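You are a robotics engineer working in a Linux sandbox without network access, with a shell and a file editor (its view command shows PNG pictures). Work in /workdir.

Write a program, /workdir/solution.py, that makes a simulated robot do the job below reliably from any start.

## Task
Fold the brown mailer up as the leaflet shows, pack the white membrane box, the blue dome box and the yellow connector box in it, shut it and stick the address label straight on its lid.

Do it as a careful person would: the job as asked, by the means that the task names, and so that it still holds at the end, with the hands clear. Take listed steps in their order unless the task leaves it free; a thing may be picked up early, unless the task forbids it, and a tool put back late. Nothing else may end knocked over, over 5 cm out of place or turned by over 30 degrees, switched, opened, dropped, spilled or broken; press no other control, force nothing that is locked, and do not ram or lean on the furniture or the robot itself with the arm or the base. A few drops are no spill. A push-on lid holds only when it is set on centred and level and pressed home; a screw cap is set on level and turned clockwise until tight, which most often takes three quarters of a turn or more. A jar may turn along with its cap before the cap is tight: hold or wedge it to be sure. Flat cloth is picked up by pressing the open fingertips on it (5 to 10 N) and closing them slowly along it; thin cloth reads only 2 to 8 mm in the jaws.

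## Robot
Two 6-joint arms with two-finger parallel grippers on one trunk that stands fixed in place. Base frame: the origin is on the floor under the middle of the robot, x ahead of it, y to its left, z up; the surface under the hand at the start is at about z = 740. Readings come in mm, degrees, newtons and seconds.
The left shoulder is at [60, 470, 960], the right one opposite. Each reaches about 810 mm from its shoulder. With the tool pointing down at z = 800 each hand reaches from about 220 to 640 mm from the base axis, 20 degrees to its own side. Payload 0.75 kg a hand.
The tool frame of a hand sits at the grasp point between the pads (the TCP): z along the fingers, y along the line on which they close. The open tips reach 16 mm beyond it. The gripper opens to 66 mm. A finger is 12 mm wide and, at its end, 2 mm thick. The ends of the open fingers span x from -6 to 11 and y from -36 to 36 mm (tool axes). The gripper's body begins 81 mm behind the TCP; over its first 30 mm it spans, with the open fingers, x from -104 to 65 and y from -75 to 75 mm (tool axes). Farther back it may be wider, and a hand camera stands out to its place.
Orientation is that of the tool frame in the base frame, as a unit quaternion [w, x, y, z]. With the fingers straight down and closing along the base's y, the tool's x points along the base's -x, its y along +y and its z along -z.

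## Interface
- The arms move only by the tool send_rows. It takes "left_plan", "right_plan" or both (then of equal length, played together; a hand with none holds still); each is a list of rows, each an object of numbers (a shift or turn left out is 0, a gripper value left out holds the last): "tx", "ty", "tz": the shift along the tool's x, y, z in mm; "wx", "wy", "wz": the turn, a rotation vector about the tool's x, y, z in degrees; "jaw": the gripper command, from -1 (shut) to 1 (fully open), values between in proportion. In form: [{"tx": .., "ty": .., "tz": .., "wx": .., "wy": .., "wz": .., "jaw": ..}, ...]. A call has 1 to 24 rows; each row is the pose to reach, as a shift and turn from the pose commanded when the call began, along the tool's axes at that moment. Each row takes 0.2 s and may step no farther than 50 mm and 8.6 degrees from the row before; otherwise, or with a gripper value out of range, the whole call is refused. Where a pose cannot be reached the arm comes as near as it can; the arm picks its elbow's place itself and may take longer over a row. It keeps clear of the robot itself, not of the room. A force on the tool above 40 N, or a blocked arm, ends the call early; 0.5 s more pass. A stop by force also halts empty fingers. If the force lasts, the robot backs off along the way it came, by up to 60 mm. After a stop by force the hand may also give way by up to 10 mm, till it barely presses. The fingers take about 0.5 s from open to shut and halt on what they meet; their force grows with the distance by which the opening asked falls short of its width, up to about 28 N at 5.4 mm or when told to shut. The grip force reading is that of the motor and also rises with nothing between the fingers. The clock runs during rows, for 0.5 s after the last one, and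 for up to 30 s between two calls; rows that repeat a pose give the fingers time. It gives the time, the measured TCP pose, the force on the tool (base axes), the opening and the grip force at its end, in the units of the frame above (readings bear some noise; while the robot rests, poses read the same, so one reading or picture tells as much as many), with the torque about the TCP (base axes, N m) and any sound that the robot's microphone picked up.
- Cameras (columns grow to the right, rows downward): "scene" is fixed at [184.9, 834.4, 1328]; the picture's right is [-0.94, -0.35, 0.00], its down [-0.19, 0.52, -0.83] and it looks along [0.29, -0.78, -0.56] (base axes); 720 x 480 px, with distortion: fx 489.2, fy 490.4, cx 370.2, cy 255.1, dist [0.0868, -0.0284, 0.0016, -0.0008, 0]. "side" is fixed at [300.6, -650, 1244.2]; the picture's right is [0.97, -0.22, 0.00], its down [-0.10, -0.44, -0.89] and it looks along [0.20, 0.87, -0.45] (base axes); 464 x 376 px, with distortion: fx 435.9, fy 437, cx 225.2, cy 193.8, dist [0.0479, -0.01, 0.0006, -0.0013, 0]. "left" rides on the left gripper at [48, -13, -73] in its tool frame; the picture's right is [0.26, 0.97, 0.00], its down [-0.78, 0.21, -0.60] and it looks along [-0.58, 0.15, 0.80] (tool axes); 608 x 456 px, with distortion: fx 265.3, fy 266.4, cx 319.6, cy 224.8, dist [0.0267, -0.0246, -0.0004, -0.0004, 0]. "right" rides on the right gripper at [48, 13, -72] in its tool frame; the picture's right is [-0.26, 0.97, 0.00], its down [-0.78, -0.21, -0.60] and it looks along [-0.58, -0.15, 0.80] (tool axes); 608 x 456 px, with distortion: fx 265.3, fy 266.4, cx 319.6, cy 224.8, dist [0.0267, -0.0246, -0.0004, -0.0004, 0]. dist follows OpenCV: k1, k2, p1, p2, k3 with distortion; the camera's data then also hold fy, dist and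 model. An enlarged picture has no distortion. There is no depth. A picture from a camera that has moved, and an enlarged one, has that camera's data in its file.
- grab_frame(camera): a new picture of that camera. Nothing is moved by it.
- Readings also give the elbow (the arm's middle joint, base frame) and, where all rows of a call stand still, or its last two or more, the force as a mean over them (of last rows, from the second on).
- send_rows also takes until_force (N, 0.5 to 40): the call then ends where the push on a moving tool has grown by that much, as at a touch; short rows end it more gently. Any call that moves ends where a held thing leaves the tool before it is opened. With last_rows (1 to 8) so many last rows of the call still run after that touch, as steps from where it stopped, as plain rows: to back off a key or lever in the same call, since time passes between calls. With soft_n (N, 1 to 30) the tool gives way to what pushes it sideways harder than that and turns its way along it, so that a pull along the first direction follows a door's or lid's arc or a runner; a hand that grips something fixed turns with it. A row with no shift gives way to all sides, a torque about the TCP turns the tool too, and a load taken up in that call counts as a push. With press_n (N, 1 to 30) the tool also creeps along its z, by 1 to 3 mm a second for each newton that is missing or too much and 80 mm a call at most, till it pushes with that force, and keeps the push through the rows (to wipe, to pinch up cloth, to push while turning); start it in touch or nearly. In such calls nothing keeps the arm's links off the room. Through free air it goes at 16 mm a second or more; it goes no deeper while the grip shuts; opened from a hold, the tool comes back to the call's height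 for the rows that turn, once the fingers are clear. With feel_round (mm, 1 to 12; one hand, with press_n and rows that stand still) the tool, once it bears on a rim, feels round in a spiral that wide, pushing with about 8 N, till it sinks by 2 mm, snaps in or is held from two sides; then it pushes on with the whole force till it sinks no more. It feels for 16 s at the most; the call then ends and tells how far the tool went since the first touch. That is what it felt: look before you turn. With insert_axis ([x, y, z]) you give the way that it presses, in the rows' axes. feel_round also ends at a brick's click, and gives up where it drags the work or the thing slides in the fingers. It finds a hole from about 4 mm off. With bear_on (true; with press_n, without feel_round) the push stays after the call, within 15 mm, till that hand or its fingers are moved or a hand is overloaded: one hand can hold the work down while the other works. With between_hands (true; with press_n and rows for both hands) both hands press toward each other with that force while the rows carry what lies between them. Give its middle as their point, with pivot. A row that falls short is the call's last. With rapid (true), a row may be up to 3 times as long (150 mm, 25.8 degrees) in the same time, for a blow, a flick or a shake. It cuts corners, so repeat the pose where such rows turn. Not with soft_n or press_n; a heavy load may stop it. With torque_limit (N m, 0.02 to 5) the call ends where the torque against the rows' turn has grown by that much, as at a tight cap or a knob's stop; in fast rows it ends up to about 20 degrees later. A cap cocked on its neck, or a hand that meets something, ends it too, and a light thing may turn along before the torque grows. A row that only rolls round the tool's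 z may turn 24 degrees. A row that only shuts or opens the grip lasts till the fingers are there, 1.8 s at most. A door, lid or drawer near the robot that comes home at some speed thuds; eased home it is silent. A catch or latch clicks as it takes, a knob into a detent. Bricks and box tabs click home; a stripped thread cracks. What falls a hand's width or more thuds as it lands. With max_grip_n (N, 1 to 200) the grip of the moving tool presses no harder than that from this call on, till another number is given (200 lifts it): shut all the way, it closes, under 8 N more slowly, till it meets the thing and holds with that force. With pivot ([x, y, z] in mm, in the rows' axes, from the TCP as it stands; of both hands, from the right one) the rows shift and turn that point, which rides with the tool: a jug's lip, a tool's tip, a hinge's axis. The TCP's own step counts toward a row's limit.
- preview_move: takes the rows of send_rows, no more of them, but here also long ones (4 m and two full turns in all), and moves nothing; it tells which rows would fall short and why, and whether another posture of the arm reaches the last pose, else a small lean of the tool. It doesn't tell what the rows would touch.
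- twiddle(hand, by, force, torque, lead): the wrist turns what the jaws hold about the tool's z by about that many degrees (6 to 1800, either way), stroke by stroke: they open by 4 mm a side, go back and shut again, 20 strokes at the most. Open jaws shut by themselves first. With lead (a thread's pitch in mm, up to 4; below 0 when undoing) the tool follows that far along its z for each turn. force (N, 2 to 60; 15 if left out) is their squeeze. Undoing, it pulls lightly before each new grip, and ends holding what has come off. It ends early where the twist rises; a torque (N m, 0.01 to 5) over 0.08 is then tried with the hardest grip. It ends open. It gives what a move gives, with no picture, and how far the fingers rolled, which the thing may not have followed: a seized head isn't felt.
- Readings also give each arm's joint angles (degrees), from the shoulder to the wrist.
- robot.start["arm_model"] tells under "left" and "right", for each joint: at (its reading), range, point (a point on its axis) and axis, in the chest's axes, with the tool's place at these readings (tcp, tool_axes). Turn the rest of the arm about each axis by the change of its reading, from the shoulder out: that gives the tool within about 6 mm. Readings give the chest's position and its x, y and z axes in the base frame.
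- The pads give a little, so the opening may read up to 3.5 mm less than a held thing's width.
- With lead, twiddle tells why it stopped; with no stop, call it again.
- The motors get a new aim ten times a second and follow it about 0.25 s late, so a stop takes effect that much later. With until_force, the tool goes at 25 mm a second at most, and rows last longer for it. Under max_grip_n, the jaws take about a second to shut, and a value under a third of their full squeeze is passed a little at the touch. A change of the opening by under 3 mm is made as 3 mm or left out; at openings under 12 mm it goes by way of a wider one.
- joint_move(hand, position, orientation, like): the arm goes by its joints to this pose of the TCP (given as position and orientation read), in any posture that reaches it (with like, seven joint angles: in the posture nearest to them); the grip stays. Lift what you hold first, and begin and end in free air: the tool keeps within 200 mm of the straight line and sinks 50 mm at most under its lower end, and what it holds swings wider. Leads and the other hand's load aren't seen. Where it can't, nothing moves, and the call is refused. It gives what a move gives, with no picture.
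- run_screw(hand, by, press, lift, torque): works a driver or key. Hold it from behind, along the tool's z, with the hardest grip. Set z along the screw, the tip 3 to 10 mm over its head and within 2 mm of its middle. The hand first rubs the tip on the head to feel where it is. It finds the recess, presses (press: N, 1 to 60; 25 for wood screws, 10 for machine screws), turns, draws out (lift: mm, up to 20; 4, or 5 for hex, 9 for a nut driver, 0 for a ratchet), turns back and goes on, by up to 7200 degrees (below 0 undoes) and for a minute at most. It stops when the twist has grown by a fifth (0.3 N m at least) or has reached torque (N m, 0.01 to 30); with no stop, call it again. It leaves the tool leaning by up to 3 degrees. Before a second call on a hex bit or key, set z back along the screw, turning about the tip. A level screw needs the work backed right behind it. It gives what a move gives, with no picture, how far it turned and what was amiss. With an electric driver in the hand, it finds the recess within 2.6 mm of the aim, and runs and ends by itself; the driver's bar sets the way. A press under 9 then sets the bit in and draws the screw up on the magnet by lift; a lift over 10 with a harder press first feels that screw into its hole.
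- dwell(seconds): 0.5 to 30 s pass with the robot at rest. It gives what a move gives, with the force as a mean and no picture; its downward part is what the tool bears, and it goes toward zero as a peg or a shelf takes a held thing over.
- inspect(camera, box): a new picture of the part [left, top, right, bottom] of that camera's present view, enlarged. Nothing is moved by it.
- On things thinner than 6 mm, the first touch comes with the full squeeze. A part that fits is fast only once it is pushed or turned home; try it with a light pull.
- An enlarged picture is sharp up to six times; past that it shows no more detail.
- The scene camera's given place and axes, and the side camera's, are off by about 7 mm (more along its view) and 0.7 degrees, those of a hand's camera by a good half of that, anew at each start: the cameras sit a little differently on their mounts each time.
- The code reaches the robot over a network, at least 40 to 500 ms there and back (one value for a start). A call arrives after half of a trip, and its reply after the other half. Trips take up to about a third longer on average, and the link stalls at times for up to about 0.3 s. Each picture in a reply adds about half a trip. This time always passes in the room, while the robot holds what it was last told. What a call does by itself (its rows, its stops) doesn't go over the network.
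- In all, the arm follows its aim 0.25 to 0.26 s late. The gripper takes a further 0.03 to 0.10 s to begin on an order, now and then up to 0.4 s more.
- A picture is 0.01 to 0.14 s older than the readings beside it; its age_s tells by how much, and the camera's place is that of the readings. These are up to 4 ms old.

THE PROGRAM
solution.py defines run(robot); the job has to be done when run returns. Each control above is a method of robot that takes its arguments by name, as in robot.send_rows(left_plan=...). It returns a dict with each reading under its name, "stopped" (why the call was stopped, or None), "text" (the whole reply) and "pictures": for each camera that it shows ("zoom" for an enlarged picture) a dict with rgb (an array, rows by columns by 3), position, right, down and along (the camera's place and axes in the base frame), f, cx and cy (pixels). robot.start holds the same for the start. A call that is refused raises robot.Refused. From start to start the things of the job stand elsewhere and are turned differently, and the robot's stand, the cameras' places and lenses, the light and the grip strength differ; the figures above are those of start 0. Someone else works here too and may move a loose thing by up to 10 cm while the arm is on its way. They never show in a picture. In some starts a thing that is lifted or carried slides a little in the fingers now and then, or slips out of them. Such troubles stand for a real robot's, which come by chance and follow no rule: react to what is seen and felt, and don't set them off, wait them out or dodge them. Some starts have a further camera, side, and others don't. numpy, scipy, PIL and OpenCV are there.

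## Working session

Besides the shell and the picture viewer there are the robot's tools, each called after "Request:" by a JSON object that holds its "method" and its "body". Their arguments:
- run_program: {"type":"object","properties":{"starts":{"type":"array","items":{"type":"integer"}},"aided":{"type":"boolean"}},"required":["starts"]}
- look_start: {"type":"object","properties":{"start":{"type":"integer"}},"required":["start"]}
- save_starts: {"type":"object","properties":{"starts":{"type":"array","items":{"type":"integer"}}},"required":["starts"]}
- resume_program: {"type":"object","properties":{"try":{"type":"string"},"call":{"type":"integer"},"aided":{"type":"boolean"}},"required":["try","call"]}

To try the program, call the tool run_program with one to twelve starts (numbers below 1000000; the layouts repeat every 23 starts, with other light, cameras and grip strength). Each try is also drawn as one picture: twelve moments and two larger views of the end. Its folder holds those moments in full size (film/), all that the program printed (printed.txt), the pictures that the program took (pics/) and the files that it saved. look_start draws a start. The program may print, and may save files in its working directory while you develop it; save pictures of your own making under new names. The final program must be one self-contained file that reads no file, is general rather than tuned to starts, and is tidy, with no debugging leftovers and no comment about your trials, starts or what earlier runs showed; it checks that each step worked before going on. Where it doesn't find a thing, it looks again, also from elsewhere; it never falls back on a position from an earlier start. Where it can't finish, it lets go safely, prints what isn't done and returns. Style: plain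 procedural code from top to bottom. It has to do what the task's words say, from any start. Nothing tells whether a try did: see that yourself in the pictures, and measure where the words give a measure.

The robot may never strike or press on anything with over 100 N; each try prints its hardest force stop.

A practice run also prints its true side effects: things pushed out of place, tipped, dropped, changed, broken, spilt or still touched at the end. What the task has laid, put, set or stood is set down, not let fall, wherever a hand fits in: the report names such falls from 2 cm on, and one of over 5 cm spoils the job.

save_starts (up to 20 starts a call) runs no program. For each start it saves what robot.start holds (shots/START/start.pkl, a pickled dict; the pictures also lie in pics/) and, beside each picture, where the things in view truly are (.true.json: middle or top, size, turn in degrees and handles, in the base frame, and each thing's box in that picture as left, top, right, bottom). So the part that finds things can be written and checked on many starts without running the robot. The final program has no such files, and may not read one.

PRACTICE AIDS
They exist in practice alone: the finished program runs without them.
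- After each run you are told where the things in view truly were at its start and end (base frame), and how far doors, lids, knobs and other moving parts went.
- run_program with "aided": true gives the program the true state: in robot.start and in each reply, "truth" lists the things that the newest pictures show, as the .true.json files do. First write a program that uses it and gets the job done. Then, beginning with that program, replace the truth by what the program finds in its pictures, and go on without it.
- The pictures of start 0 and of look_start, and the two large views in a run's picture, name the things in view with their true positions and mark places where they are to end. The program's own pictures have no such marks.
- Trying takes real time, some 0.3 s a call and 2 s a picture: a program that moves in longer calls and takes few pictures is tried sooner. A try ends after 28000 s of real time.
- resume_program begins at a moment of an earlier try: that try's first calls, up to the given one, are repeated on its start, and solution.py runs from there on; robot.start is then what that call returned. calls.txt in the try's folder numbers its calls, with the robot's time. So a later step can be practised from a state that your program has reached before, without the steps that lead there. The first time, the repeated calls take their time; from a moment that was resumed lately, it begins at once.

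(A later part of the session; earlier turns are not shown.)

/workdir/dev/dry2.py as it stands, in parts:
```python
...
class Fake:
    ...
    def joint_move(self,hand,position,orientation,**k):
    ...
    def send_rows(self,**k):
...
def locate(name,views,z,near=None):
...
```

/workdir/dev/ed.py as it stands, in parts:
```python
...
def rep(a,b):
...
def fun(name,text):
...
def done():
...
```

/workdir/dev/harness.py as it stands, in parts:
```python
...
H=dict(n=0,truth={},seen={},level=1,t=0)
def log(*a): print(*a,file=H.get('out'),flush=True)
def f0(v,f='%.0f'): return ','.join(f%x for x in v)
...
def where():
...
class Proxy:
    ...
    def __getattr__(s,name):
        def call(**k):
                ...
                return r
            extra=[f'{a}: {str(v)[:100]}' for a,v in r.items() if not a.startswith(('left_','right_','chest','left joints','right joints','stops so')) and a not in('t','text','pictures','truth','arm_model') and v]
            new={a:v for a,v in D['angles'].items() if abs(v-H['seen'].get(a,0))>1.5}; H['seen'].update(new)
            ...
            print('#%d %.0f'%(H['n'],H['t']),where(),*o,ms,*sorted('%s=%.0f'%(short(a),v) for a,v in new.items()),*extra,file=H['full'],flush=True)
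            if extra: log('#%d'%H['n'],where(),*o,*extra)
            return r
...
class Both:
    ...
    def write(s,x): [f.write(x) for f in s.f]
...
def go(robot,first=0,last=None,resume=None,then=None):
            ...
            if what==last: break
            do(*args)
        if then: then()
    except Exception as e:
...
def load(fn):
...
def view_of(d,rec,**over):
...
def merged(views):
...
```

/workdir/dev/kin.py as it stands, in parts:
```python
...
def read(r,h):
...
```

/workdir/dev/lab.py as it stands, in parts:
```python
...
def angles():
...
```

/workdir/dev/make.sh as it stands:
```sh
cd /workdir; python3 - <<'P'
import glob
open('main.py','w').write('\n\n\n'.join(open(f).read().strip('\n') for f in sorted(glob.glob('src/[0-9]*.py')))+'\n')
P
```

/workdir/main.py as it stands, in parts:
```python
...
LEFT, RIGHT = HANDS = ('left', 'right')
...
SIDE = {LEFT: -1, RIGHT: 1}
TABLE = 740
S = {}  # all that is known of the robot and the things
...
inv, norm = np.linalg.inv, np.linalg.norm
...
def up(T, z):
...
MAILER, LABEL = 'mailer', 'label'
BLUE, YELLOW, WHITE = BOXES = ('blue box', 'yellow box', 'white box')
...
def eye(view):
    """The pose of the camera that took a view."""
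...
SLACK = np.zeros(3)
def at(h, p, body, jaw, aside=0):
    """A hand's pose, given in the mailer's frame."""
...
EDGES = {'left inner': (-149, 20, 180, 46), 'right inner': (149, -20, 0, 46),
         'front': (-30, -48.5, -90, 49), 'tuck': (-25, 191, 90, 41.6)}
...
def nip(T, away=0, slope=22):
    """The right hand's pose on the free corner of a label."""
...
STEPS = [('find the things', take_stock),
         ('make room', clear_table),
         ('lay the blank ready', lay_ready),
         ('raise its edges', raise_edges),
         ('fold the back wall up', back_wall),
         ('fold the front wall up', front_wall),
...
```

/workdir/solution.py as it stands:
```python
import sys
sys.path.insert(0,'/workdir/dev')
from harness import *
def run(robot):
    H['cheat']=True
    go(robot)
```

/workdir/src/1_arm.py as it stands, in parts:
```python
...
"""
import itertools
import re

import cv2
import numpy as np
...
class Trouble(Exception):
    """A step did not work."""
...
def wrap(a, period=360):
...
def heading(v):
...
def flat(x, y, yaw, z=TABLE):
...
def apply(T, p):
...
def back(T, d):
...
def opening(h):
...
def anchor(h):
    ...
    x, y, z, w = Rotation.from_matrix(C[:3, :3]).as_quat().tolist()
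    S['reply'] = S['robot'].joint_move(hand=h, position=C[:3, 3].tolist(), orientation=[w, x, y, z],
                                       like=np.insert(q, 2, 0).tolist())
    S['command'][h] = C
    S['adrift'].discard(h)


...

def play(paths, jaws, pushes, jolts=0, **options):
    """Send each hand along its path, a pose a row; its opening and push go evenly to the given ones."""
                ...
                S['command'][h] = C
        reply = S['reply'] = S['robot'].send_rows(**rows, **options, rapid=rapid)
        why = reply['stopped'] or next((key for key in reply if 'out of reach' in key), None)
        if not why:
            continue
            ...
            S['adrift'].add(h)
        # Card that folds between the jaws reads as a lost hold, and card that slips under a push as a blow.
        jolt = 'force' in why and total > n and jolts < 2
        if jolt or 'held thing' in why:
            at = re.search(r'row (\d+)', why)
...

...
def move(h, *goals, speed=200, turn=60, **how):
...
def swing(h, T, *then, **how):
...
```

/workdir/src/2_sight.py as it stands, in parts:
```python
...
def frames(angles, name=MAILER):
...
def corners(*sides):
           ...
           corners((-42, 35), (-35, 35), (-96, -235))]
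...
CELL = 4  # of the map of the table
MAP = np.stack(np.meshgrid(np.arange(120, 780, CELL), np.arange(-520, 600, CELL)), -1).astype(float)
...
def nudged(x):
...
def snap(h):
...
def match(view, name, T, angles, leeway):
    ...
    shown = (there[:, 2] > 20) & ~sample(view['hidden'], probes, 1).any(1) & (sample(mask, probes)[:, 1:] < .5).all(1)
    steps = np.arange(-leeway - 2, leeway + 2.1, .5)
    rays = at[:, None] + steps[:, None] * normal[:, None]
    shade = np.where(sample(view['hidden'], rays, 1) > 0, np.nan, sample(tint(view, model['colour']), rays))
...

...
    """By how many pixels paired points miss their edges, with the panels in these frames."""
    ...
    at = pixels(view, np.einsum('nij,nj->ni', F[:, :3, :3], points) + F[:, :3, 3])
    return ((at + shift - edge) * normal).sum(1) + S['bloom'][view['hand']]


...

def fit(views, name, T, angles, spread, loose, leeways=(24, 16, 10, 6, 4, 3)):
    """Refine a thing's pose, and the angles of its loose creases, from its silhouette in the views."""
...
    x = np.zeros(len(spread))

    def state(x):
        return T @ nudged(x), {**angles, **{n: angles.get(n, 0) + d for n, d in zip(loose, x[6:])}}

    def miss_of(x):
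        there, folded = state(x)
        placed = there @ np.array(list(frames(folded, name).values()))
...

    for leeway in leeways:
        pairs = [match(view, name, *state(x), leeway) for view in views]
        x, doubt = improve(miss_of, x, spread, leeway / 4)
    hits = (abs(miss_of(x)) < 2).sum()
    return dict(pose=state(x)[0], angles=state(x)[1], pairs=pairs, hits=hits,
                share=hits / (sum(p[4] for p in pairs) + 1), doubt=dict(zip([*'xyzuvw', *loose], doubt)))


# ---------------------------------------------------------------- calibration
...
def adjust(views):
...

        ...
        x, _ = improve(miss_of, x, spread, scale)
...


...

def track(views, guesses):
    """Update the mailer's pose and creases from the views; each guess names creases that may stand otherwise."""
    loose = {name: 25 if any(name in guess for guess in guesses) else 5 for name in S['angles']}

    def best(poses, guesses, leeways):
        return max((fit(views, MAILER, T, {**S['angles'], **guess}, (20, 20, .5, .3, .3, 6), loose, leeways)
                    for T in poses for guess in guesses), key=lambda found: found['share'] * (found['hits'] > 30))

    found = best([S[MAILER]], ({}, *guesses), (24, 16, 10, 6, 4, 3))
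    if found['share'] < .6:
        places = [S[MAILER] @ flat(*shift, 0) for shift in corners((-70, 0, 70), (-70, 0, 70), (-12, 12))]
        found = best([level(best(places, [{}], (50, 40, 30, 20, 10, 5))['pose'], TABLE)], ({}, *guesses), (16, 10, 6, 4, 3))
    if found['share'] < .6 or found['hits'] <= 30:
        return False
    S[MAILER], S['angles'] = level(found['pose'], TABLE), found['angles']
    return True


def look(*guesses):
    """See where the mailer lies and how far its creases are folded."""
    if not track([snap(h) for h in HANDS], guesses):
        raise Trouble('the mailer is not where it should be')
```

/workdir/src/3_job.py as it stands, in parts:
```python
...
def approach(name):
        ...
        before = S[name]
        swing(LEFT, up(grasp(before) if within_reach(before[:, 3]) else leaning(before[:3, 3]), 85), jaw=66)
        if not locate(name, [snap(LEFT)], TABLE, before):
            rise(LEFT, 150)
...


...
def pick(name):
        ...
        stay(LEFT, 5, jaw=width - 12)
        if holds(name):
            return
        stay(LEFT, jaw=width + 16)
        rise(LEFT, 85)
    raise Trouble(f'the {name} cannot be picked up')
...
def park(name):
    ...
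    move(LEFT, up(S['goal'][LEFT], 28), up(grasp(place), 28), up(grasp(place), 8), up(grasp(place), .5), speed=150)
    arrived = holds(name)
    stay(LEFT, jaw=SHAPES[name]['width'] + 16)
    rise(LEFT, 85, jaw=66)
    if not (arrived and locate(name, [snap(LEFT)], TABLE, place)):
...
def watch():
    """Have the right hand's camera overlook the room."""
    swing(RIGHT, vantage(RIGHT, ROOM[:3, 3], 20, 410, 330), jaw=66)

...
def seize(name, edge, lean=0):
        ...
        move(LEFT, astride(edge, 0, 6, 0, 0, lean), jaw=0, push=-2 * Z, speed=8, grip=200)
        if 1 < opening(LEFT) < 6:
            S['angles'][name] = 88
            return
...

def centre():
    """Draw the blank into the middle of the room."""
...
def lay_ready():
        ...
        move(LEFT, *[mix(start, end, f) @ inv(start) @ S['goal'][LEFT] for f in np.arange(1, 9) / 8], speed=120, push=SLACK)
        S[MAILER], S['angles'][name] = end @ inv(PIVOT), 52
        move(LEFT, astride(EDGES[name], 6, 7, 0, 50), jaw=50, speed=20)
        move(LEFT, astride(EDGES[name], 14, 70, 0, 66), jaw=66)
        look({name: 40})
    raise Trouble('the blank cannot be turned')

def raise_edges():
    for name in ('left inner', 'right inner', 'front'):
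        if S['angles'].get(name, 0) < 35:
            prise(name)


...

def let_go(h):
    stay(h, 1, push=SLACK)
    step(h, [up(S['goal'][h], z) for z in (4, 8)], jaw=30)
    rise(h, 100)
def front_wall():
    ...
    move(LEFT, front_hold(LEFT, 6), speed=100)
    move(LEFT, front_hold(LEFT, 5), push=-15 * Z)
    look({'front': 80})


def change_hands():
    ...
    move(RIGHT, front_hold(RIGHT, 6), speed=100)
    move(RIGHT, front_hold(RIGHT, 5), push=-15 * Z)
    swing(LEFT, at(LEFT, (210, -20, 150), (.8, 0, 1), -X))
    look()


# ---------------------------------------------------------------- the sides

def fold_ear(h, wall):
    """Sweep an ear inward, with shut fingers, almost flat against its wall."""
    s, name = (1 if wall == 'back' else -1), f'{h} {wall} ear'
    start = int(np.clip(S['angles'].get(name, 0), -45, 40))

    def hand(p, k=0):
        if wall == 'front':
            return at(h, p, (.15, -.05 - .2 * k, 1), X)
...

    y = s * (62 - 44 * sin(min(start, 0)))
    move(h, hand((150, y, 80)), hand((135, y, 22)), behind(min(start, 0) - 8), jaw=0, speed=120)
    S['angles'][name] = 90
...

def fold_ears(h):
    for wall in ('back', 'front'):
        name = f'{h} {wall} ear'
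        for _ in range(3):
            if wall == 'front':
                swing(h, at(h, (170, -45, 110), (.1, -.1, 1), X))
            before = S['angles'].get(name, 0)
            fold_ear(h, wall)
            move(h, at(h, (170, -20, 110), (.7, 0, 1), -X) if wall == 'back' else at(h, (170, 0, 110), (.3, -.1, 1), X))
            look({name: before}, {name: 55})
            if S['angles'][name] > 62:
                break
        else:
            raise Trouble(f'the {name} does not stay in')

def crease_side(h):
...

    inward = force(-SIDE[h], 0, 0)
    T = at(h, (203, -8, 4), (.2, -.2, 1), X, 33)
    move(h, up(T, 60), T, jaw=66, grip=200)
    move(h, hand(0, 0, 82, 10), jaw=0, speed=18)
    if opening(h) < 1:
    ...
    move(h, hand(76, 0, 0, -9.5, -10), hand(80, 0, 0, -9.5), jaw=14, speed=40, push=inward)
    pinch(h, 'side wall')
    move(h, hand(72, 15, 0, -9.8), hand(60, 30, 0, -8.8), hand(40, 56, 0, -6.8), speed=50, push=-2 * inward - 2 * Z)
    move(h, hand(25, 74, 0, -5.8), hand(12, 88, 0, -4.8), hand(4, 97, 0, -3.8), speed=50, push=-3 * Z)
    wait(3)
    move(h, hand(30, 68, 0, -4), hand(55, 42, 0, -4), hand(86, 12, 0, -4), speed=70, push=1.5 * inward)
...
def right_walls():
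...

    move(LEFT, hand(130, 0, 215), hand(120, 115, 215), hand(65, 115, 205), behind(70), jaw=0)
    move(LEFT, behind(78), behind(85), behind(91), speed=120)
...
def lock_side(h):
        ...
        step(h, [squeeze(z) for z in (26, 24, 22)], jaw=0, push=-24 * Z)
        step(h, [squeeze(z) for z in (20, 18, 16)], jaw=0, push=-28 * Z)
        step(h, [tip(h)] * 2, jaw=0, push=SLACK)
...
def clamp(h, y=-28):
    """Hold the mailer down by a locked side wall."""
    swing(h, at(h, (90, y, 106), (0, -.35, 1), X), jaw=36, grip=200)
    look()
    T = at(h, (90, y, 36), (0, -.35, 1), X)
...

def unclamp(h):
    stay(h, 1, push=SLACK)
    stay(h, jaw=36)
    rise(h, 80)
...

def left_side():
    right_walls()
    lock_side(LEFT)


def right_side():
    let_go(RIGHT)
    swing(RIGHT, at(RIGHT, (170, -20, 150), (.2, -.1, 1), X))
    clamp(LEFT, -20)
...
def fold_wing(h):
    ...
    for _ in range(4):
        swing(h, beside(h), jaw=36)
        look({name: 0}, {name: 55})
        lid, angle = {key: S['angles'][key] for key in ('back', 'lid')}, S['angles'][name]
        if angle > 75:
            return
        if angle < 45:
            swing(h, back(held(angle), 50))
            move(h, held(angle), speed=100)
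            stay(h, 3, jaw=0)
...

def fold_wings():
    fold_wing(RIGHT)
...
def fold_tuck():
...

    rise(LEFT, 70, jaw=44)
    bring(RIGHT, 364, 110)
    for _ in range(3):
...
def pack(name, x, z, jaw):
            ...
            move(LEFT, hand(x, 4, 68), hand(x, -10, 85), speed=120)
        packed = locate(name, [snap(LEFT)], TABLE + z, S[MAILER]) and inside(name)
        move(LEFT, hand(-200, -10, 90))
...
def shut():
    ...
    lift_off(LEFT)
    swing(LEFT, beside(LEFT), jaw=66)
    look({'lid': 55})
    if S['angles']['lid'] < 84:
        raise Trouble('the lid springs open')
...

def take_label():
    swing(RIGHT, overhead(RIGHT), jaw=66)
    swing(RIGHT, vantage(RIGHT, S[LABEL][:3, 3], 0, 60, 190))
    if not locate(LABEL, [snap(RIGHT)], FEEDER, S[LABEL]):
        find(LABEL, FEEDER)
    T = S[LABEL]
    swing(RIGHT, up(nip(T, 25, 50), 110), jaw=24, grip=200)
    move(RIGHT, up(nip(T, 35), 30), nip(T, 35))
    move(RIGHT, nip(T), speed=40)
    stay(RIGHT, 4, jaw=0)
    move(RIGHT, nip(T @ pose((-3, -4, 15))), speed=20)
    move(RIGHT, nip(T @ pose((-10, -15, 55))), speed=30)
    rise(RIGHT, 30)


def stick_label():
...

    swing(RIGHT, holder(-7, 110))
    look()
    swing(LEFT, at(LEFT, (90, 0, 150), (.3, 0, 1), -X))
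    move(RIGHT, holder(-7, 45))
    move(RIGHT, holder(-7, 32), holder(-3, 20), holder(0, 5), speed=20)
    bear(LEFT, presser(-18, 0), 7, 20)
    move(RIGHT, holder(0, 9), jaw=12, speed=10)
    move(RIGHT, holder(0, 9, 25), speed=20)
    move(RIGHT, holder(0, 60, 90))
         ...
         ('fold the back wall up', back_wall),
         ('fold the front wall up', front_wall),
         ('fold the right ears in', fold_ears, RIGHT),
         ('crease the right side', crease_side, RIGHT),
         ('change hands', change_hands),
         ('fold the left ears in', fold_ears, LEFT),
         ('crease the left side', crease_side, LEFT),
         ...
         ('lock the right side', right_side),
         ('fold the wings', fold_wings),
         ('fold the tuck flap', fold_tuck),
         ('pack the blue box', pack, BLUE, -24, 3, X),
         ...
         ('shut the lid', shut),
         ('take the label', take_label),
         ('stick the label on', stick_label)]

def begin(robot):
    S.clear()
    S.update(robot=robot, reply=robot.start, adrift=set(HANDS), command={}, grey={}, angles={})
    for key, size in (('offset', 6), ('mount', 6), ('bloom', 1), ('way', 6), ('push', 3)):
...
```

View /workdir/tmp/a.png

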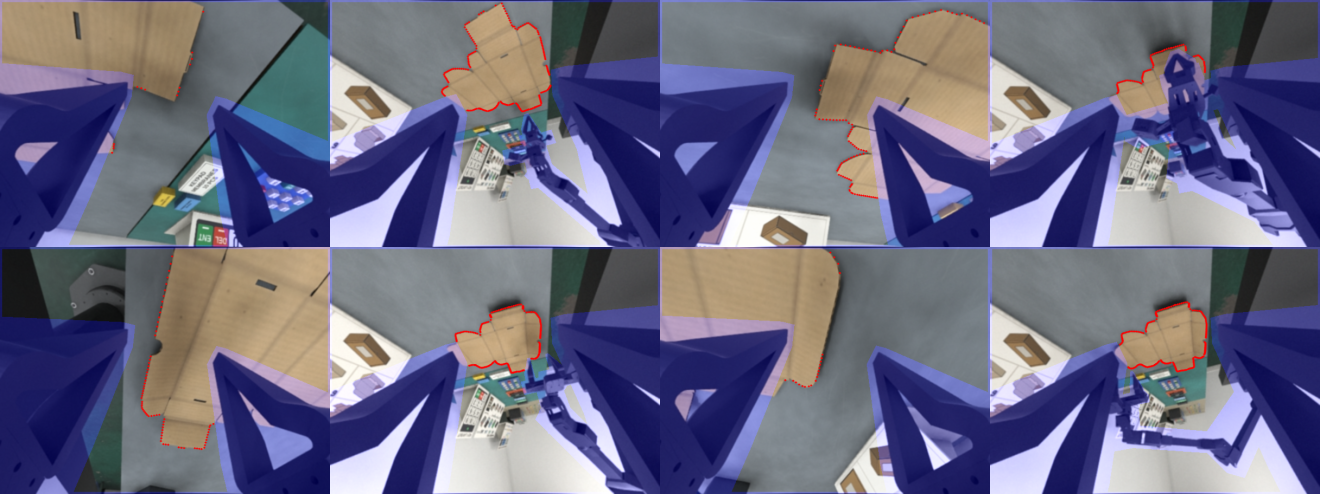

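```bash
cd /workdir/dev; cat > /tmp/e.py <<'P'
from ed import *
rep("return np.mean(abs(miss_of(x)) < 1.5) > .9","return np.mean(abs(miss_of(x)) < 3) > .9")
fun('fit','''
def fit(views, name, T, angles, spread, loose, leeways=(24, 16, 10, 6, 4, 3)):
    """Refine a thing's pose, and the angles of its loose creases, from its silhouette in the views."""
    spread = np.r_[spread, list(loose.values()), [PLAY] * 2 * len(views)]
    x = np.zeros(len(spread))

    def state(x):
        return T @ nudged(x), {**angles, **{n: angles.get(n, 0) + d for n, d in zip(loose, x[6:])}}

    def miss_of(x):
        there, folded = state(x)
        placed = there @ np.array(list(frames(folded, name).values()))
        shifts = x[6 + len(loose):].reshape(-1, 2)
        return np.concatenate([misses(view, p, placed, shift) for view, p, shift in zip(views, pairs, shifts)])

    for leeway in leeways:
        pairs = [match(view, name, *state(x), leeway) for view in views]
        x, doubt = improve(miss_of, x, spread, leeway / 4)
    hits = (abs(miss_of(x)) < 2).sum()
    return dict(pose=state(x)[0], angles=state(x)[1], pairs=pairs, hits=hits,
                share=hits / (sum(p[4] for p in pairs) + 1), doubt=dict(zip([*'xyzuvw', *loose], doubt)))
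''')
rep("def misses(view, pairs, placed):","def misses(view, pairs, placed, shift=0):")
rep("return ((at - edge) * normal).sum(1)","return ((at + shift - edge) * normal).sum(1)")
rep("CELL = 4  #","PLAY = 1  # pixels by which the play in the joints shifts a view\nCELL = 4  #")
done()
P
PYTHONPATH=. python3 /tmp/e.py; cd ..; cat > /tmp/c.py <<'P'
import sys,glob; sys.path.insert(0,'/workdir/dev')
from harness import *
res={}
for d in ['runs/103_start%d'%s for s in (0,1,2,7)]:
    R={r['n']:r for r in load(d+'/views.pkl') if 'look' in r['where']}; E={}
    for n in R:
        if R[n]['hand']!='right' or n-1 not in R: continue
        V=[view_of(d,R[k]) for k in (n-1,n)]; D=merged(V)
        if MAILER not in D: continue
        t=D[MAILER]; T0=flat(t[0],t[1],t[3]); A={**S['angles'],**D['angles']}
        for pl in (.01,.5,1.5):
            main.PLAY=pl; f=main.fit(V,MAILER,S.get('bias',np.eye(4))@T0,A,(20,20,.5,.3,.3,6),{k:15 for k in S['angles']},(10,6,4,3)); H['fits']=[]
            E.setdefault(pl,[]).append([*(f['pose']-T0)[:2,3],wrap(heading(f['pose'][:,0])-t[3])])
            if 'prise' in R[n]['where']: res.setdefault(pl,[]).extend(f['angles'][k]-D['angles'][k] for k in S['angles'] if k in D['angles'])
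    print(d[-7:],len(E[.5]),*[f0(np.std(E[pl],0),'%.2f') for pl in E],sep=' | ')
for pl in res: print(pl,np.percentile(np.abs(res[pl]),(50,90,99)),np.mean(res[pl]))
P
time python3 /tmp/c.py
```

```text
_start0 | 45 | 1.16,0.69,0.45 | 0.87,0.71,0.42 | 1.02,1.20,0.38
_start1 | 25 | 0.80,1.33,0.31 | 0.79,1.11,0.31 | 0.97,1.04,0.31
_start2 | 27 | 0.96,0.90,0.30 | 0.95,0.74,0.30 | 1.13,0.91,0.29
_start7 | 23 | 1.20,1.24,0.29 | 1.17,0.74,0.25 | 1.19,0.82,0.25
0.01 [ 2.7  9.7 18.6] 0.6810577372560428
0.5 [1.3 3.1 4.9] -0.06028449186943438
1.5 [1.0 2.6 4.0] -0.20046441482459088
real	0m27.374s
user	0m26.866s
sys	0m0.452s
```

```bash
cd /workdir/dev; cat > /tmp/e.py <<'P'
from ed import *
rep("PLAY = 1  #","PLAY = .7  #")
rep("""        jolt = 'force' in why and total > n and jolts < 2
""","""        near = all(norm((S['goal'][h] - tip(h))[:, 3]) < 35 for h in paths)
        jolt = 'force' in why and (near or total > n) and jolts < 2
""")
rep("and card that slips under a push as a blow.","and card that slips off them as a blow.")
rep("""    steps = np.arange(-leeway - 2, leeway + 2.1, .5)
""","""    if name == WHITE:  # its sides are as grey as the table
        shown &= points[:, 2] > 0
    steps = np.arange(-leeway - 2, leeway + 2.1, .5)
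""")
rep("""        swing(LEFT, up(grasp(before) if within_reach(before[:, 3]) else leaning(before[:3, 3]), 85), jaw=66)
""","""        p = before[:3, 3]
        swing(LEFT, up(grasp(before), 85) if within_reach(p) else vantage(LEFT, p, 0, 60 * (p[0] > 350), 260), jaw=66)
""")
rep("vantage(RIGHT, ROOM[:3, 3], 20, 410, 330)","vantage(RIGHT, apply(ROOM, (25, 75, 0)), 20, 480, 330)")
rep("""        if 1 < opening(LEFT) < 6:
""","""        if 1 < opening(LEFT) < 6 and norm((S['goal'][LEFT] - tip(LEFT))[:, 3]) < 12:
""")
rep("""        S[MAILER], S['angles'][name] = end @ inv(PIVOT), 52
        move(LEFT, astride(EDGES[name], 6, 7, 0, 50), jaw=50, speed=20)
        move(LEFT, astride(EDGES[name], 14, 70, 0, 66), jaw=66)
        look({name: 40})
""","""        S[MAILER] = end @ inv(PIVOT)
        release(name)
""")
rep('''def centre():''','''def release(name):
    S['angles'][name] = 48
    move(LEFT, astride(EDGES[name], 6, 7, 0, 50), jaw=50, speed=20, push=SLACK)
    move(LEFT, astride(EDGES[name], 14, 70, 0, 66), jaw=66)
    look({name: 38})


def centre():''')
rep("""    for name in ('left inner', 'right inner', 'front'):
        if S['angles'].get(name, 0) < 35:
            prise(name)
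""","""    for name in ('left inner', 'right inner'):
        if S['angles'].get(name, 0) < 35:
            prise(name, 32)
    if S['angles'].get('front', 0) < 38:
        seize('front', EDGES['front'])
        release('front')
""")
rep("""    y = s * (62 - 44 * sin(min(start, 0)))
    move(h, hand((150, y, 80)), hand((135, y, 22)),""","""    y = s * max(62 - 44 * sin(start), 76)
    move(h, hand((150, y, 80)), hand((135, y, 20)),""")
rep("""    swing(LEFT, beside(LEFT), jaw=66)
    look({'lid': 55})
    if S['angles']['lid'] < 84:""","""    swing(LEFT, at(LEFT, (220, 0, 90), (.4, 0, 1), -Y), jaw=66)
    look({'lid': 55})
    if S['angles']['lid'] < 80:""")
done()
P
PYTHONPATH=. python3 /tmp/e.py; cd ..; sed -n '/^#333/,/^#389/p' runs/103_start0/full.txt | grep -v LOOK | grep -E "^#[0-9]+ [0-9]" | sed 's/stopped: stopped in row \([0-9]*\).*: the \(held\|force\).*/STOP \1 \2/; s/[a-z_]*:[0-9]*>//' | cut -c1-120
```

```text
#334 436 lock_side:1200 l-143,-1,53 e0,-1,-1 w10/0 
#335 438 lock_side:1203 l-126,-1,42 e-1,-1,-1 w50/0  li=40 lo=62 lt=68
#336 439 lock_side:1203 l-94,-1,46 e1,-1,-1 w50/0  lo=75 lt=60
#337 441 lock_side:1203 l-77,1,47 e0,2,1 w41/1  lo=87 lt=55
#338 442 lock_side:1203 l-79,-2,43 e1,3,2 w35/1  li=44 lo=90 lt=62
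#339 443 lock_side:1203 l-82,-5,38 e1,3,2 w26/1  li=55 lt=75
#340 444 lock_side:1203 l-86,-4,36 e0,4,2 w17/2 376,39,741,-80,0 li=69 lt=85
#341 446 lock_side:1204 l-80,-6,21 e1,2,2 w27/3  lbe=91 li=65
#342 448 lock_side:1205 l-90,-9,24 e0,-1,-2 w10/1 374,40,741,-79,0 lbe=89 li=108 lt=70 STOP 5 held
#343 449 lock_side:1205 l-90,-9,25 e0,-1,-1 w9/5 r45,-48,8 e-1,2,2 w2/28 F2,1,18 374,40,742,-79,0
#344 450 stay:725 l-90,-8,26 e0,-0,-0 w8/29 375,40,742,-80,1 li=109
#345 452 lock_side:1207 l-91,-7,25 e-1,1,3 w8/28 F-2,2,30 374,40,741,-79,0 lt=72
#346 453 lock_side:1208 l-90,-8,19 e-0,-0,3 w8/26  li=90 lt=91 STOP 4 force
#347 454 lock_side:1208 l-90,-8,20 e-0,-0,4 w8/26 F-2,2,31 r45,-48,7 e-1,2,1 w2/28 F-0,-0,17 
#348 455 lock_side:1209 l-90,-9,19 e-0,-1,-1 w8/26 F5,-7,-0 374,40,742,-79,0
#349 456 stay:725 l-90,-9,20 e-0,-1,1 w40/0 374,40,741,-79,0
#350 457 rise:729 l-91,-8,98 e-0,-0,-1 w40/0 
#353 458 stay:725 r44,-50,8 e-1,2,2 w2/28 
#354 459 let_go:1064 r47,-53,9 e2,-2,-5 w30/0 374,40,741,-80,0
#355 460 rise:729 r47,-50,111 e2,1,-4 w30/0 
#356 461 anchor:175 r47,-51,112 e2,0,-3 w30/0 
#357 465 right_side:1250 r171,-17,150 e1,3,-0 w30/0 
#358 466 anchor:175 l-90,-7,102 e2,2,2 w40/0 
#359 467 clamp:1221 l-89,-21,105 e1,-1,-1 w36/0 
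#362 468 clamp:1224 l-90,-20,35 e0,-0,-1 w36/0 
#363 470 stay:725 l-92,-20,34 e-2,0,-2 w8/28 375,40,742,-79,0
#364 471 stay:725 l-91,-20,34 e-1,0,-2 w8/28 F-1,1,16 374,39,742,-79,0
#365 472 stay:725 l-91,-20,34 e-1,-0,-2 w8/28 
#366 474 bring:1239 l-90,-20,35 e-0,0,-1 w8/28 357,103,742,-90,0
#367 475 stay:725 l-92,-20,35 e-2,0,-1 w8/28 F1,-2,12 357,104,742,-89,0
#368 476 lock_side:1197 r178,-1,122 e-0,-1,-2 w10/0 
#371 478 lock_side:1200 r142,1,55 e-1,1,1 w10/0 
#372 479 lock_side:1203 r123,0,44 e-2,0,1 w51/0 357,104,741,-89,0 ri=43 ro=66 rt=58
#373 481 lock_side:1203 r94,0,49 e-1,0,2 w51/0  ri=41 ro=82 rt=49
#374 482 lock_side:1203 r76,-1,48 e-1,1,2 w42/1 357,104,741,-90,0 ri=44 ro=89 rt=47
#375 483 lock_side:1203 r79,-2,43 e-1,3,3 w36/1  ri=49 rt=56
#376 485 lock_side:1203 r82,-4,40 e-1,4,4 w27/1  ri=59 rt=66
#377 486 lock_side:1203 r86,-4,38 e-1,4,4 w17/1 357,105,741,-89,0 ri=72 rt=78
#378 487 lock_side:1204 r81,-4,24 e-1,4,5 w26/2 F-2,-6,4  ri=69 ro=90 rt=80
#379 490 lock_side:1205 r90,-7,24 e-0,1,-2 w9/5 356,104,742,-90,0 rbe=90 ri=110 rt=70 STOP 5 held
#380 491 lock_side:1205 l-91,-19,35 e-1,0,-1 w8/28 F2,1,15 r91,-10,23 e1,-2,-3 w9/5 F4,9,-2 354,103,742,-91,0
#381 492 stay:725 r90,-10,26 e-0,-2,-0 w8/18 354,103,743,-91,1
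#382 494 lock_side:1207 r90,-9,21 e-0,-1,-1 w8/28 F-1,-3,27 354,103,741,-91,0 ri=99 rt=82 heard: click
#383 495 lock_side:1208 r90,-10,17 e0,-2,1 w8/28  STOP 4 force
#384 496 lock_side:1208 l-92,-19,34 e-2,1,-2 w8/28 F1,-2,15 r90,-9,17 e0,-1,1 w8/28 F-3,-2,28 
#385 497 lock_side:1209 r90,-10,19 e0,-0,1 w8/28 354,103,742,-91,0 rt=83
#386 498 stay:725 r90,-10,18 e-1,-0,-0 w40/0  ri=97
#387 499 rise:729 r90,-11,95 e0,-1,-2 w40/0 355,103,742,-91,0
```

```bash
cd /workdir/dev; cat > /tmp/e.py <<'P'
from ed import *
rep("import itertools\nimport re\n","import itertools\nimport re\nfrom contextlib import suppress\n")
rep("""    S['reply'] = S['robot'].joint_move(hand=h, position=C[:3, 3].tolist(), orientation=[w, x, y, z],
                                       like=np.insert(q, 2, 0).tolist())
    S['command'][h] = C
    S['adrift'].discard(h)
""","""    with suppress(S['robot'].Refused):
        S['reply'] = S['robot'].joint_move(hand=h, position=C[:3, 3].tolist(), orientation=[w, x, y, z],
                                           like=np.insert(q, 2, 0).tolist())
        S['command'][h] = C
        S['adrift'].discard(h)
""")
rep("""        reply = S['reply'] = S['robot'].send_rows(**rows, **options, rapid=rapid)
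        why = reply['stopped'] or next((key for key in reply if 'out of reach' in key), None)
""","""        why = send(**rows, **options, rapid=rapid)
""")
rep('''def play(paths,''','''def send(**arguments):
    """Send rows, and tell why they were not played out, if so."""
    try:
        reply = S['reply'] = S['robot'].send_rows(**arguments)
    except S['robot'].Refused as refusal:
        return str(refusal)
    return reply['stopped'] or next((key for key in reply if 'out of reach' in key), None)


def play(paths,''')
fun('track','''
def track(views, guesses):
    """Update the mailer's pose and creases from the views; each guess names creases that may stand otherwise."""
    def attempt(T, guess, leeways=(24, 16, 10, 6, 4, 3)):
        found = fit(views, MAILER, T, {**S['angles'], **guess}, (20, 20, .5, .3, .3, 6), loose, leeways)
        return dict(found, score=found['share'] * (found['hits'] > 30) - .02 * bool(guess))

    def best(attempts):
        return max(attempts, key=lambda found: found['score'])

    loose = {name: 25 if any(name in guess for guess in guesses) else 5 for name in S['angles']}
    found = best(attempt(S[MAILER], guess) for guess in ({}, *guesses))
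    if found['score'] < .65:
        shifts = corners((-70, 0, 70), (-70, 0, 70), (-12, 12))
        moved = best(attempt(S[MAILER] @ flat(*shift, 0), {}, (50, 40, 30, 20, 10, 5)) for shift in shifts)
        found = best(attempt(level(moved['pose'], TABLE), guess) for guess in ({}, *guesses))
    if found['score'] < .65:
        return False
    S[MAILER], S['angles'] = level(found['pose'], TABLE), found['angles']
    return True
''')
rep("""        raise Trouble('the mailer is not where it should be')
""","""        raise Trouble('the mailer is not where it should be')


def look_afresh():
    \"\"\"Find the mailer from high above, however its creases may stand.\"\"\"
    guesses = [{name: angle} for name in S['angles'] for angle in (0, 45, 90)]
    for bearing in (0, 25, -25):
        for h in HANDS:
            swing(h, vantage(h, S[MAILER][:3, 3], SIDE[h] * (25 + bearing), 250, 380), jaw=66)
        views = [snap(h) for h in HANDS]
        if track(views, guesses) and track(views, guesses):
            return
    raise Trouble('the mailer is nowhere to be seen')
""")
rep("""    move(LEFT, front_hold(LEFT, 5), push=-15 * Z)
""","""    move(LEFT, front_hold(LEFT, 5), push=-15 * Z)
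    S['holder'] = LEFT
""")
rep("""    move(RIGHT, front_hold(RIGHT, 5), push=-15 * Z)
    swing(LEFT, at(LEFT, (210, -20, 150), (.8, 0, 1), -X))
    look()
""","""    move(RIGHT, front_hold(RIGHT, 5), push=-15 * Z)
    S['holder'] = RIGHT
    swing(LEFT, at(LEFT, (210, -20, 150), (.8, 0, 1), -X))
    look()


def steady_for(h):
    \"\"\"Have the other hand hold the front wall while this one works on its side.\"\"\"
    if not S['holder']:
        swing(RIGHT, at(RIGHT, (200, 30, 130), (.42, 0, 1), -X))
        front_wall()
    if S['holder'] == h:
        change_hands()
""")
rep("""def fold_ears(h):
    for wall in ('back', 'front'):
        name = f'{h} {wall} ear'
        for _ in range(3):
            if wall == 'front':
                swing(h, at(h, (170, -45, 110), (.1, -.1, 1), X))
            before = S['angles'].get(name, 0)
            fold_ear(h, wall)
            move(h, at(h, (170, -20, 110), (.7, 0, 1), -X) if wall == 'back' else at(h, (170, 0, 110), (.3, -.1, 1), X))
            look({name: before}, {name: 55})
            if S['angles'][name] > 62:
                break
        else:
""","""def fold_ears(h):
    steady_for(h)
    for wall, body, jaw in (('back', (.7, 0, 1), -X), ('front', (.25, -.1, 1), X)):
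        name = f'{h} {wall} ear'
        for _ in range(4):
            before = S['angles'].get(name, 0)
            if before > 62:
                break
            swing(h, at(h, (170, -20, 110), body, jaw))
            fold_ear(h, wall)
            move(h, at(h, (170, -10, 110), body, jaw))
            look({name: before}, {name: 55})
        else:
""")
rep("""    inward = force(-SIDE[h], 0, 0)
    T = at(h, (203""","""    steady_for(h)
    inward = force(-SIDE[h], 0, 0)
    T = at(h, (203""")
rep("""    move(h, up(T, 60), T, jaw=66, grip=200)
""","""    swing(h, up(T, 90), jaw=66, grip=200)
    move(h, T)
""")
rep("for z in (20, 18, 16)], jaw=0, push=-28 * Z)","for z in (21, 19.5, 18)], jaw=0, push=-27 * Z)")
rep("""    swing(h, at(h, (90, y, 106), (0, -.35, 1), X), jaw=36, grip=200)
""","""    if S['holder'] == h:
        return
    swing(h, at(h, (100, y - 5, 125), (0, -.35, 1), X), jaw=36, grip=200)
""")
rep("""    pinch(h, 'side wall')
    stay(h, push=-15 * Z)
""","""    pinch(h, 'side wall')
    stay(h, push=-15 * Z)
    S['holder'] = h
""")
rep("""def unclamp(h):
""","""def unclamp(h):
    S['holder'] = None
""")
rep("""def let_go(h):
""","""def let_go(h):
    S['holder'] = None
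""")
fun('left_side','''
def left_side():
    steady_for(LEFT)
    right_walls()
    lock_side(LEFT)
    let_go(RIGHT)
''')
rep("""def right_side():
    let_go(RIGHT)
""","""def right_side():
""")
rep("    move(LEFT, hand(130, 0, 215), hand(120, 115, 215),","    swing(LEFT, hand(130, 0, 215), jaw=0)\n    move(LEFT, hand(120, 115, 215),")
rep("behind(70), jaw=0)","behind(70))")
rep("""        swing(h, beside(h), jaw=36)
        look({name: 0}, {name: 55})
""","""        swing(h, at(h, (70, -30, 180), (.2, -.15, 1), X), jaw=36)
        look({name: 0}, {name: 55})
""")
rep("""        if angle < 45:
            swing(h, back(held(angle), 50))
""","""        swing(h, beside(h))
        if angle < 45:
            swing(h, back(held(angle), 50))
""")
fun('fold_wings','''
def right_wing():
    clamp(LEFT, -20)
    fold_wing(RIGHT)
    swing(RIGHT, at(RIGHT, (130, -40, 150), (0, -.35, 1), X))
    unclamp(LEFT)


def left_wing():
    swing(LEFT, at(LEFT, (150, -20, 170), (.2, -.15, 1), X))
    clamp(RIGHT)
    bring(RIGHT, 368, 60)
    fold_wing(LEFT)
''')
rep("""    rise(LEFT, 70, jaw=44)
    bring(RIGHT, 364, 110)""","""    swing(LEFT, up(beside(LEFT), 70), jaw=44)
    clamp(RIGHT)
    bring(RIGHT, 364, 110)""")
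rep("""         ('fold the front wall up', front_wall),
         ('fold the right ears in', fold_ears, RIGHT),""","""         ('fold the front wall up and the right ears in', fold_ears, RIGHT),""")
rep("""         ('change hands', change_hands),
""","")
rep("""         ('fold the wings', fold_wings),
""","""         ('fold the right wing', right_wing),
         ('fold the left wing', left_wing),
""")
rep("""        if holds(name):
            return
        stay(LEFT, jaw=width + 16)""","""        if holds(name):
            S['taken'][LEFT] = T
            return
        stay(LEFT, jaw=width + 16)""")
rep("""    arrived = holds(name)
""","""    arrived = holds(name)
    S['taken'].clear()
""")
rep("""        packed = locate(""","""        S['taken'].clear()
        packed = locate(""")
rep("""    stay(RIGHT, 4, jaw=0)
""","""    stay(RIGHT, 4, jaw=0)
    S['taken'][RIGHT] = nip(T)
""")
rep("""    move(RIGHT, holder(0, 9), jaw=12, speed=10)
""","""    S['taken'].clear()
    move(RIGHT, holder(0, 9), jaw=12, speed=10)
""")
rep("""    swing(RIGHT, holder(-7, 110))
    look()
    swing(LEFT, at(LEFT, (90, 0, 150), (.3, 0, 1), -X))
    move(RIGHT, holder(-7, 45))
""","""    take_label()
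    swing(RIGHT, holder(-7, 110))
    look()
    swing(LEFT, at(LEFT, (90, 0, 150), (.3, 0, 1), -X))
    move(RIGHT, holder(-7, 45))
    snap(LEFT), snap(RIGHT)
""")
rep("""    rise(RIGHT, 30)
""","""    rise(RIGHT, 30)
    snap(RIGHT)
""")
rep("""         ('take the label', take_label),
""","")
rep("grey={}, angles={})","grey={}, angles={},\n             holder=None, taken={})")
fun('run','''
def stand_clear():
    """Put back what is carried, let go of the mailer and lift both hands away."""
    for h in sorted(HANDS, key=lambda h: h == S['holder']):
        with suppress(Trouble):
            if h in S['taken']:
                rise(h, max(S['taken'][h][2, 3] + 90 - S['goal'][h][2, 3], 0))
                swing(h, up(S['taken'][h], 90))
                move(h, S['taken'][h], speed=60)
        with suppress(Trouble):
            stay(h, 1, push=SLACK)
            move(h, back(S['goal'][h], 5), jaw=opening(h) + 20, speed=10, grip=200)
            move(h, back(S['goal'][h], 50), speed=100)
            rise(h, max(TABLE + 230 - S['goal'][h][2, 3], 0))
        with suppress(Trouble):
            swing(h, overhead(h, 330, 330), jaw=66)
    S.update(holder=None, taken={})


def carry_out(do, arguments):
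    """Do a step, starting it afresh after trouble; give the trouble that remains, if any."""
    for attempt in range(3):
        try:
            if attempt and do is not take_stock:
                look_afresh()
            return do(*arguments)
        except Trouble as error:
            trouble = error
            stand_clear()
    return trouble


def run(robot):
    begin(robot)
    for number, (_, do, *arguments) in enumerate(STEPS):
        trouble = carry_out(do, arguments)
        if trouble:
            print(f'Gave up: {trouble}. Not done:', ', '.join(what for what, *_ in STEPS[number:]))
            return
    stand_clear()
''')
done()
P
PYTHONPATH=. python3 /tmp/e.py; cd ..; python3 - <<'P'
s=open('dev/harness.py').read()
s=s.replace("""            do(*args)
""","""            if carry_out(do,args): log('GAVE UP'); break
        else: main.stand_clear()
""")
s+='''_clear=main.stand_clear
def clear_():
    e=sys.exc_info()[1]
    if e: log('#%d TROUBLE'%H['n'],str(e)[:70],*[f'{f.name}:{f.lineno}' for f in traceback.extract_tb(e.__traceback__) if f.name not in('play','step','move','swing','carry_out')])
    if H['t']>H.get('limit',1e9): raise RuntimeError('time limit')
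    _clear()
main.stand_clear=clear_
'''
s=s.replace("extra=[f'{a}: {str(v)[:100]}' for a,v in r.items() if not a.startswith((","extra=[re.sub(r'stopped: stopped in row (\\d+) .(.).*?: the (held|force)(.*? at \\d+ N)?.*',lambda m:'STOP %s%s %s%s'%(m[2],m[1],m[3],(m[4] or '')[-5:]),f'{a}: {str(v)[:100]}') for a,v in r.items() if not a.startswith(('stopped in',")
s=s.replace("if extra: log('#%d'%H['n'],where(),*o,*extra)","if extra: print('#%d'%H['n'],where().split('>')[-1],*extra,file=H['out'].f[0],flush=True)")
open('dev/harness.py','w').write(s)
P
cat dev/dry2.py | head -60; python3 dev/dry2.py "[12]" 2 30 2>&1 | tail -40
```

```text
"dry run of main.py on a perfect robot: clearances and limits only.  usage: dry2.py starts first last"
import sys,os,pickle,re,traceback
sys.path[:0]=['/workdir/dev','/workdir']; os.chdir('/workdir/tmp')
import geo,truths,main
from main import *
SEEN={}
class Fake:
    def __init__(self,s):
        self.s=s; self.start=pickle.load(open(f'/workdir/shots/{s}/start.pkl','rb')); self.on=False
        self.q={h:np.delete(self.start[h+'_joint angles'],2) for h in HANDS}; self.c={h:links(h,self.q[h])[2] for h in HANDS}; self.w={h:66 for h in HANDS}; self.t=0
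    def rep(self):
        r={'t':self.t,'stopped':None,'text':''}
        for h in HANDS:
            T=links(h,self.q[h])[2]; r[h+'_joint angles']=list(np.insert(self.q[h],2,0)); r[h+'_position']=T[:3,3]; r[h+'_orientation']=geo.quat(T[:3,:3]); r[h+'_gripper_width']=max(self.w[h],2.5); r[h+'_contact_force']=[0,0,0]; r[h+'_grip_force']=20
        return r
    def check(self,W):
        ln=tuple(f'{f.name}:{f.lineno}' for f in traceback.extract_stack() if 'main.py' in f.filename and f.name not in('play','step','move','swing','stay','rise'))[-2:]
        bad=[f'{w[0]} {w[2]}-{w[3]} {w[1]:.0f}' for w in W.values() if w[1]<(14 if w[2]=="joint" else 22 if w[3]=="platform" else 8)]
        key=lambda b:(ln,re.sub(r'\[.*','',b) if 'joint' in b else b.rsplit(' ',1)[0]); val=lambda b:float(b.split()[-1])
        bad=[b for b in bad if val(b)<SEEN.get(key(b),99)-5]; SEEN.update({key(b):val(b) for b in bad})
        if bad: print(self.s,'>'.join(ln),*[re.sub(r'\.? +',' ',b) for b in bad],sep=' | ')
    def joint_move(self,hand,position,orientation,**k):
        self.c[hand]=geo.read({'h_position':position,'h_orientation':orientation},'h'); self.q[hand]=inverse(hand,self.c[hand]@TIP,self.q[hand]); self.t+=1; return self.rep()
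    def send_rows(self,**k):
        Hs=[h for h in HANDS if h+'_plan' in k]; c0=dict(self.c); W={}; n=len(k[Hs[0]+'_plan'])
        for i in range(n):
            for h in Hs:
                r=k[h+'_plan'][i]; self.c[h]=c0[h]@pose([r['tx'],r['ty'],r['tz']],rot(r['wx'],r['wy'],r['wz']))
                q=inverse(h,self.c[h]@TIP,self.q[h]); q=q+sag(h,q)-give(h,q,S['push'][h]); self.q[h]=np.clip(self.q[h],q-FRICTION,q+FRICTION)
                if 'jaw' in r: self.w[h]=33*(r['jaw']+1)
            if self.on and (n-1-i)%2==0:
              for j,w in enumerate(geo.report(self.q,self.w,{**geo.card(S[MAILER],S['angles']),**self.extra})):
                if j not in W or w[1]<W[j][1]: W[j]=w
        self.check(W); self.t+=.2*n+.8; return self.rep()
    def dwell(self,seconds): self.t+=seconds; return self.rep()
def locate(name,views,z,near=None):
    if near is not None and (near is not S[MAILER] or name!=LABEL): S[name]=near
    return True
main.locate=locate; main.look=lambda *a,**k:None; main.snap=lambda h:None; main.holds=lambda n:True
_prise=main.prise
def look(*g,**k):
    if traceback.extract_stack()[-2].name=='prise': n=list(g[0])[0]; S['angles'][n]+=15 if S['angles'][n]<29 else 0
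main.look=look
for n in ('label_held',): setattr(main,n,lambda *a,**k:True)
FEED=geo.hull(geo.box((-60,60),(0,119),(-75,0)),40)
for s in eval(sys.argv[1]):
    f=Fake(s); begin(f); T=truths.truth(s)
    for n,m in {'brown mailer':MAILER,'white membrane box':WHITE,'blue dome box':BLUE,'yellow connector box':YELLOW,'address label':LABEL}.items(): S[m]=flat(*T[n]['centre'][:2],T[n]['yaw'],815 if m==LABEL else 740)
    S['bare']=(abs(MAP-(480,30))<(230,490)).all(-1); f.extra={'feeder':(FEED,S[LABEL])}
    for i,(what,do,*a) in enumerate(STEPS[:int(sys.argv[3])]):
        if i==0: continue
        f.on=i>=int(sys.argv[2]); do(*a)
        if i==1 and f.on: print(s,'parked',[S[n][:2,3].round().tolist() for n in BOXES])
    print(s,'time',round(f.t))
Traceback (most recent call last):
  File "/workdir/dev/dry2.py", line 52, in <module>
    f.on=i>=int(sys.argv[2]); do(*a)
                              ~~^^^^
  File "/workdir/main.py", line 914, in clear_table
    swing(RIGHT, overhead(RIGHT, 330, 400))
    ~~~~~^^^^^^^^^^^^^^^^^^^^^^^^^^^^^^^^^^
  File "/workdir/main.py", line 273, in swing
    anchor(h)
    ~~~~~~^^^
  File "/workdir/main.py", line 176, in anchor
    with suppress(S['robot'].Refused):
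                  ^^^^^^^^^^^^^^^^^^
AttributeError: 'Fake' object has no attribute 'Refused'
```

```bash
cd /workdir; sed -i "s/^class Fake:/class Fake:\n    Refused=OSError/; s/if S\['angles'\]\[n\]<29 else 0/if S['angles'][n]<33 else 0/; s/+=15 if/+=18 if/" dev/dry2.py; python3 dev/dry2.py "[12]" 2 30 2>&1 | tail -40
```

```text
12 | back_wall:1087>send:206 | right rail-right wing -10
12 | front_wall:1116>send:206 | left rail-left wing -2
12 | fold_ear:1172>send:206 | right rail-right wing 4
12 | fold_ear:1173>send:206 | right d405-tuck 4
12 | fold_ear:1170>send:206 | right d405-platform 20
12 | crease_side:1214>send:206 | right cam-right wing 5
12 | crease_side:1216>send:206 | right cam-tuck 7
12 | fold_ear:1173>send:206 | left rail-left inner 3
12 | fold_ear:1170>send:206 | left d405-platform 21
12 | fold_ear:1172>send:206 | left d405-platform 18
12 | crease_side:1204>send:206 | left d405-platform 21
12 | crease_side:1214>send:206 | left cam-left wing 5
12 | crease_side:1216>send:206 | left cam-left wing 7
12 | lock_side:1259>send:206 | left cam-left wing 7
12 | lock_side:1265>send:206 | left rail-left inner 1
12 | lock_side:1259>send:206 | right cam-right wing 7
12 | lock_side:1265>send:206 | right rail-right inner -2
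12 | clamp:1282>send:206 | right d405-platform 21
12 | pinch:790>send:206 | right d405-platform 21
12 | bring:1299>send:206 | right d405-platform 20
12 | bring:1300>send:206 | right d405-platform 20
12 | fold_tuck:1390>send:206 | right d405-platform 20
12 | fold_tuck:1391>send:206 | right d405-platform 20
12 | fold_tuck:1392>send:206 | right d405-platform 20
12 | fold_tuck:1394>send:206 | right d405-platform 20
12 | fold_tuck:1395>send:206 | right d405-platform 20
12 | fold_tuck:1397>send:206 | right d405-platform 20
12 | fold_tuck:1398>send:206 | right d405-platform 20
12 | fold_tuck:1399>send:206 | right d405-platform 20
12 | unclamp:1290>send:206 | right d405-platform 20
12 | unclamp:1291>send:206 | right d405-platform 20
12 | pack:1414>send:206 | left rail-tuck 8
12 | pack:1416>send:206 | left rail-tuck 7
12 | clamp:1284>send:206 | right d405-platform 22
12 | shut:1453>send:206 | right d405-platform 22
12 | shut:1455>send:206 | right d405-platform 22
12 | shut:1455>send:206 | left joint-[ 29 64 30 29 112 -53.] 12
12 | shut:1458>send:206 | right d405-platform 22
12 time 663
```

```bash
cd /workdir; cat > /tmp/c.py <<'P'
import sys,glob; sys.path.insert(0,'/workdir/dev')
from harness import *
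import io
for s in (4,7,1,3):
    d='runs/103_start%d'%s; R=load(d+'/views.pkl'); V=[view_of(d,r) for r in R[:20]]; print(adjust(V))
    main.locate(LABEL,V,815); main.locate(WHITE,V,740)
H['out']=io.StringIO()
for s in (7,2):
    d='runs/103_start%d'%s; R={r['n']:r for r in load(d+'/views.pkl') if 'prise' in r['where']}; o=[]
    for n in R:
        if R[n]['hand']!='right': continue
        V=[view_of(d,R[k]) for k in (n-1,n)]; p=(inv(S[MAILER])@S['goal'][LEFT])[:2,3]; name=min(EDGES,key=lambda e:norm(p-EDGES[e][:2]))
        main.track(V,[{name:a} for a in (0,20,40)]); o.append('%.0f%+.0f'%(H['truth']['angles'].get(name,-99),S['angles'][name]-H['truth']['angles'].get(name,-99)))
    print(*o)
P
python3 /tmp/c.py; cat > solution.py <<'P'
import sys
sys.path.insert(0,'/workdir/dev')
from harness import *
def run(robot):
    H['limit']=850
    go(robot)
P
```

```text
True
#0  label ok 0.78 0.96/185 292,-264,-85 -3.9,-3.3,-0.1
#0  white box ok 0.84 0.99/634 630,259,-130 -2.5,-3.6,-0.3
True
#0  label ok 0.81 0.95/196 295,-358,-114 -2.8,-1.5,-0.0
#0  white box ok 0.62 0.99/436 640,211,-89 -2.5,-3.1,-0.4
True
#0  label ok 0.84 0.98/803 536,-313,-93 1.6,0.1,0.2
#0  white box ok 0.83 1.00/430 554,194,-14 1.0,-1.4,-0.8
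True
#0  label ok 0.82 0.97/585 515,-247,-100 1.6,6.0,0.9
#0  white box ok 0.78 0.99/608 498,288,-22 -5.3,5.0,1.1
0-0 22+2 37+5 0-0 24-2 37+2 0-2 0-2 21+0 30+1 0-2 15-2 29-1 29-1 37-2
-0+0 25+2 26+3 44+3 0+1 25+1 43+3 0-1 0-2 8-2 24-1 0-0 1-0 22-0 31-0 32-0 50+1
```

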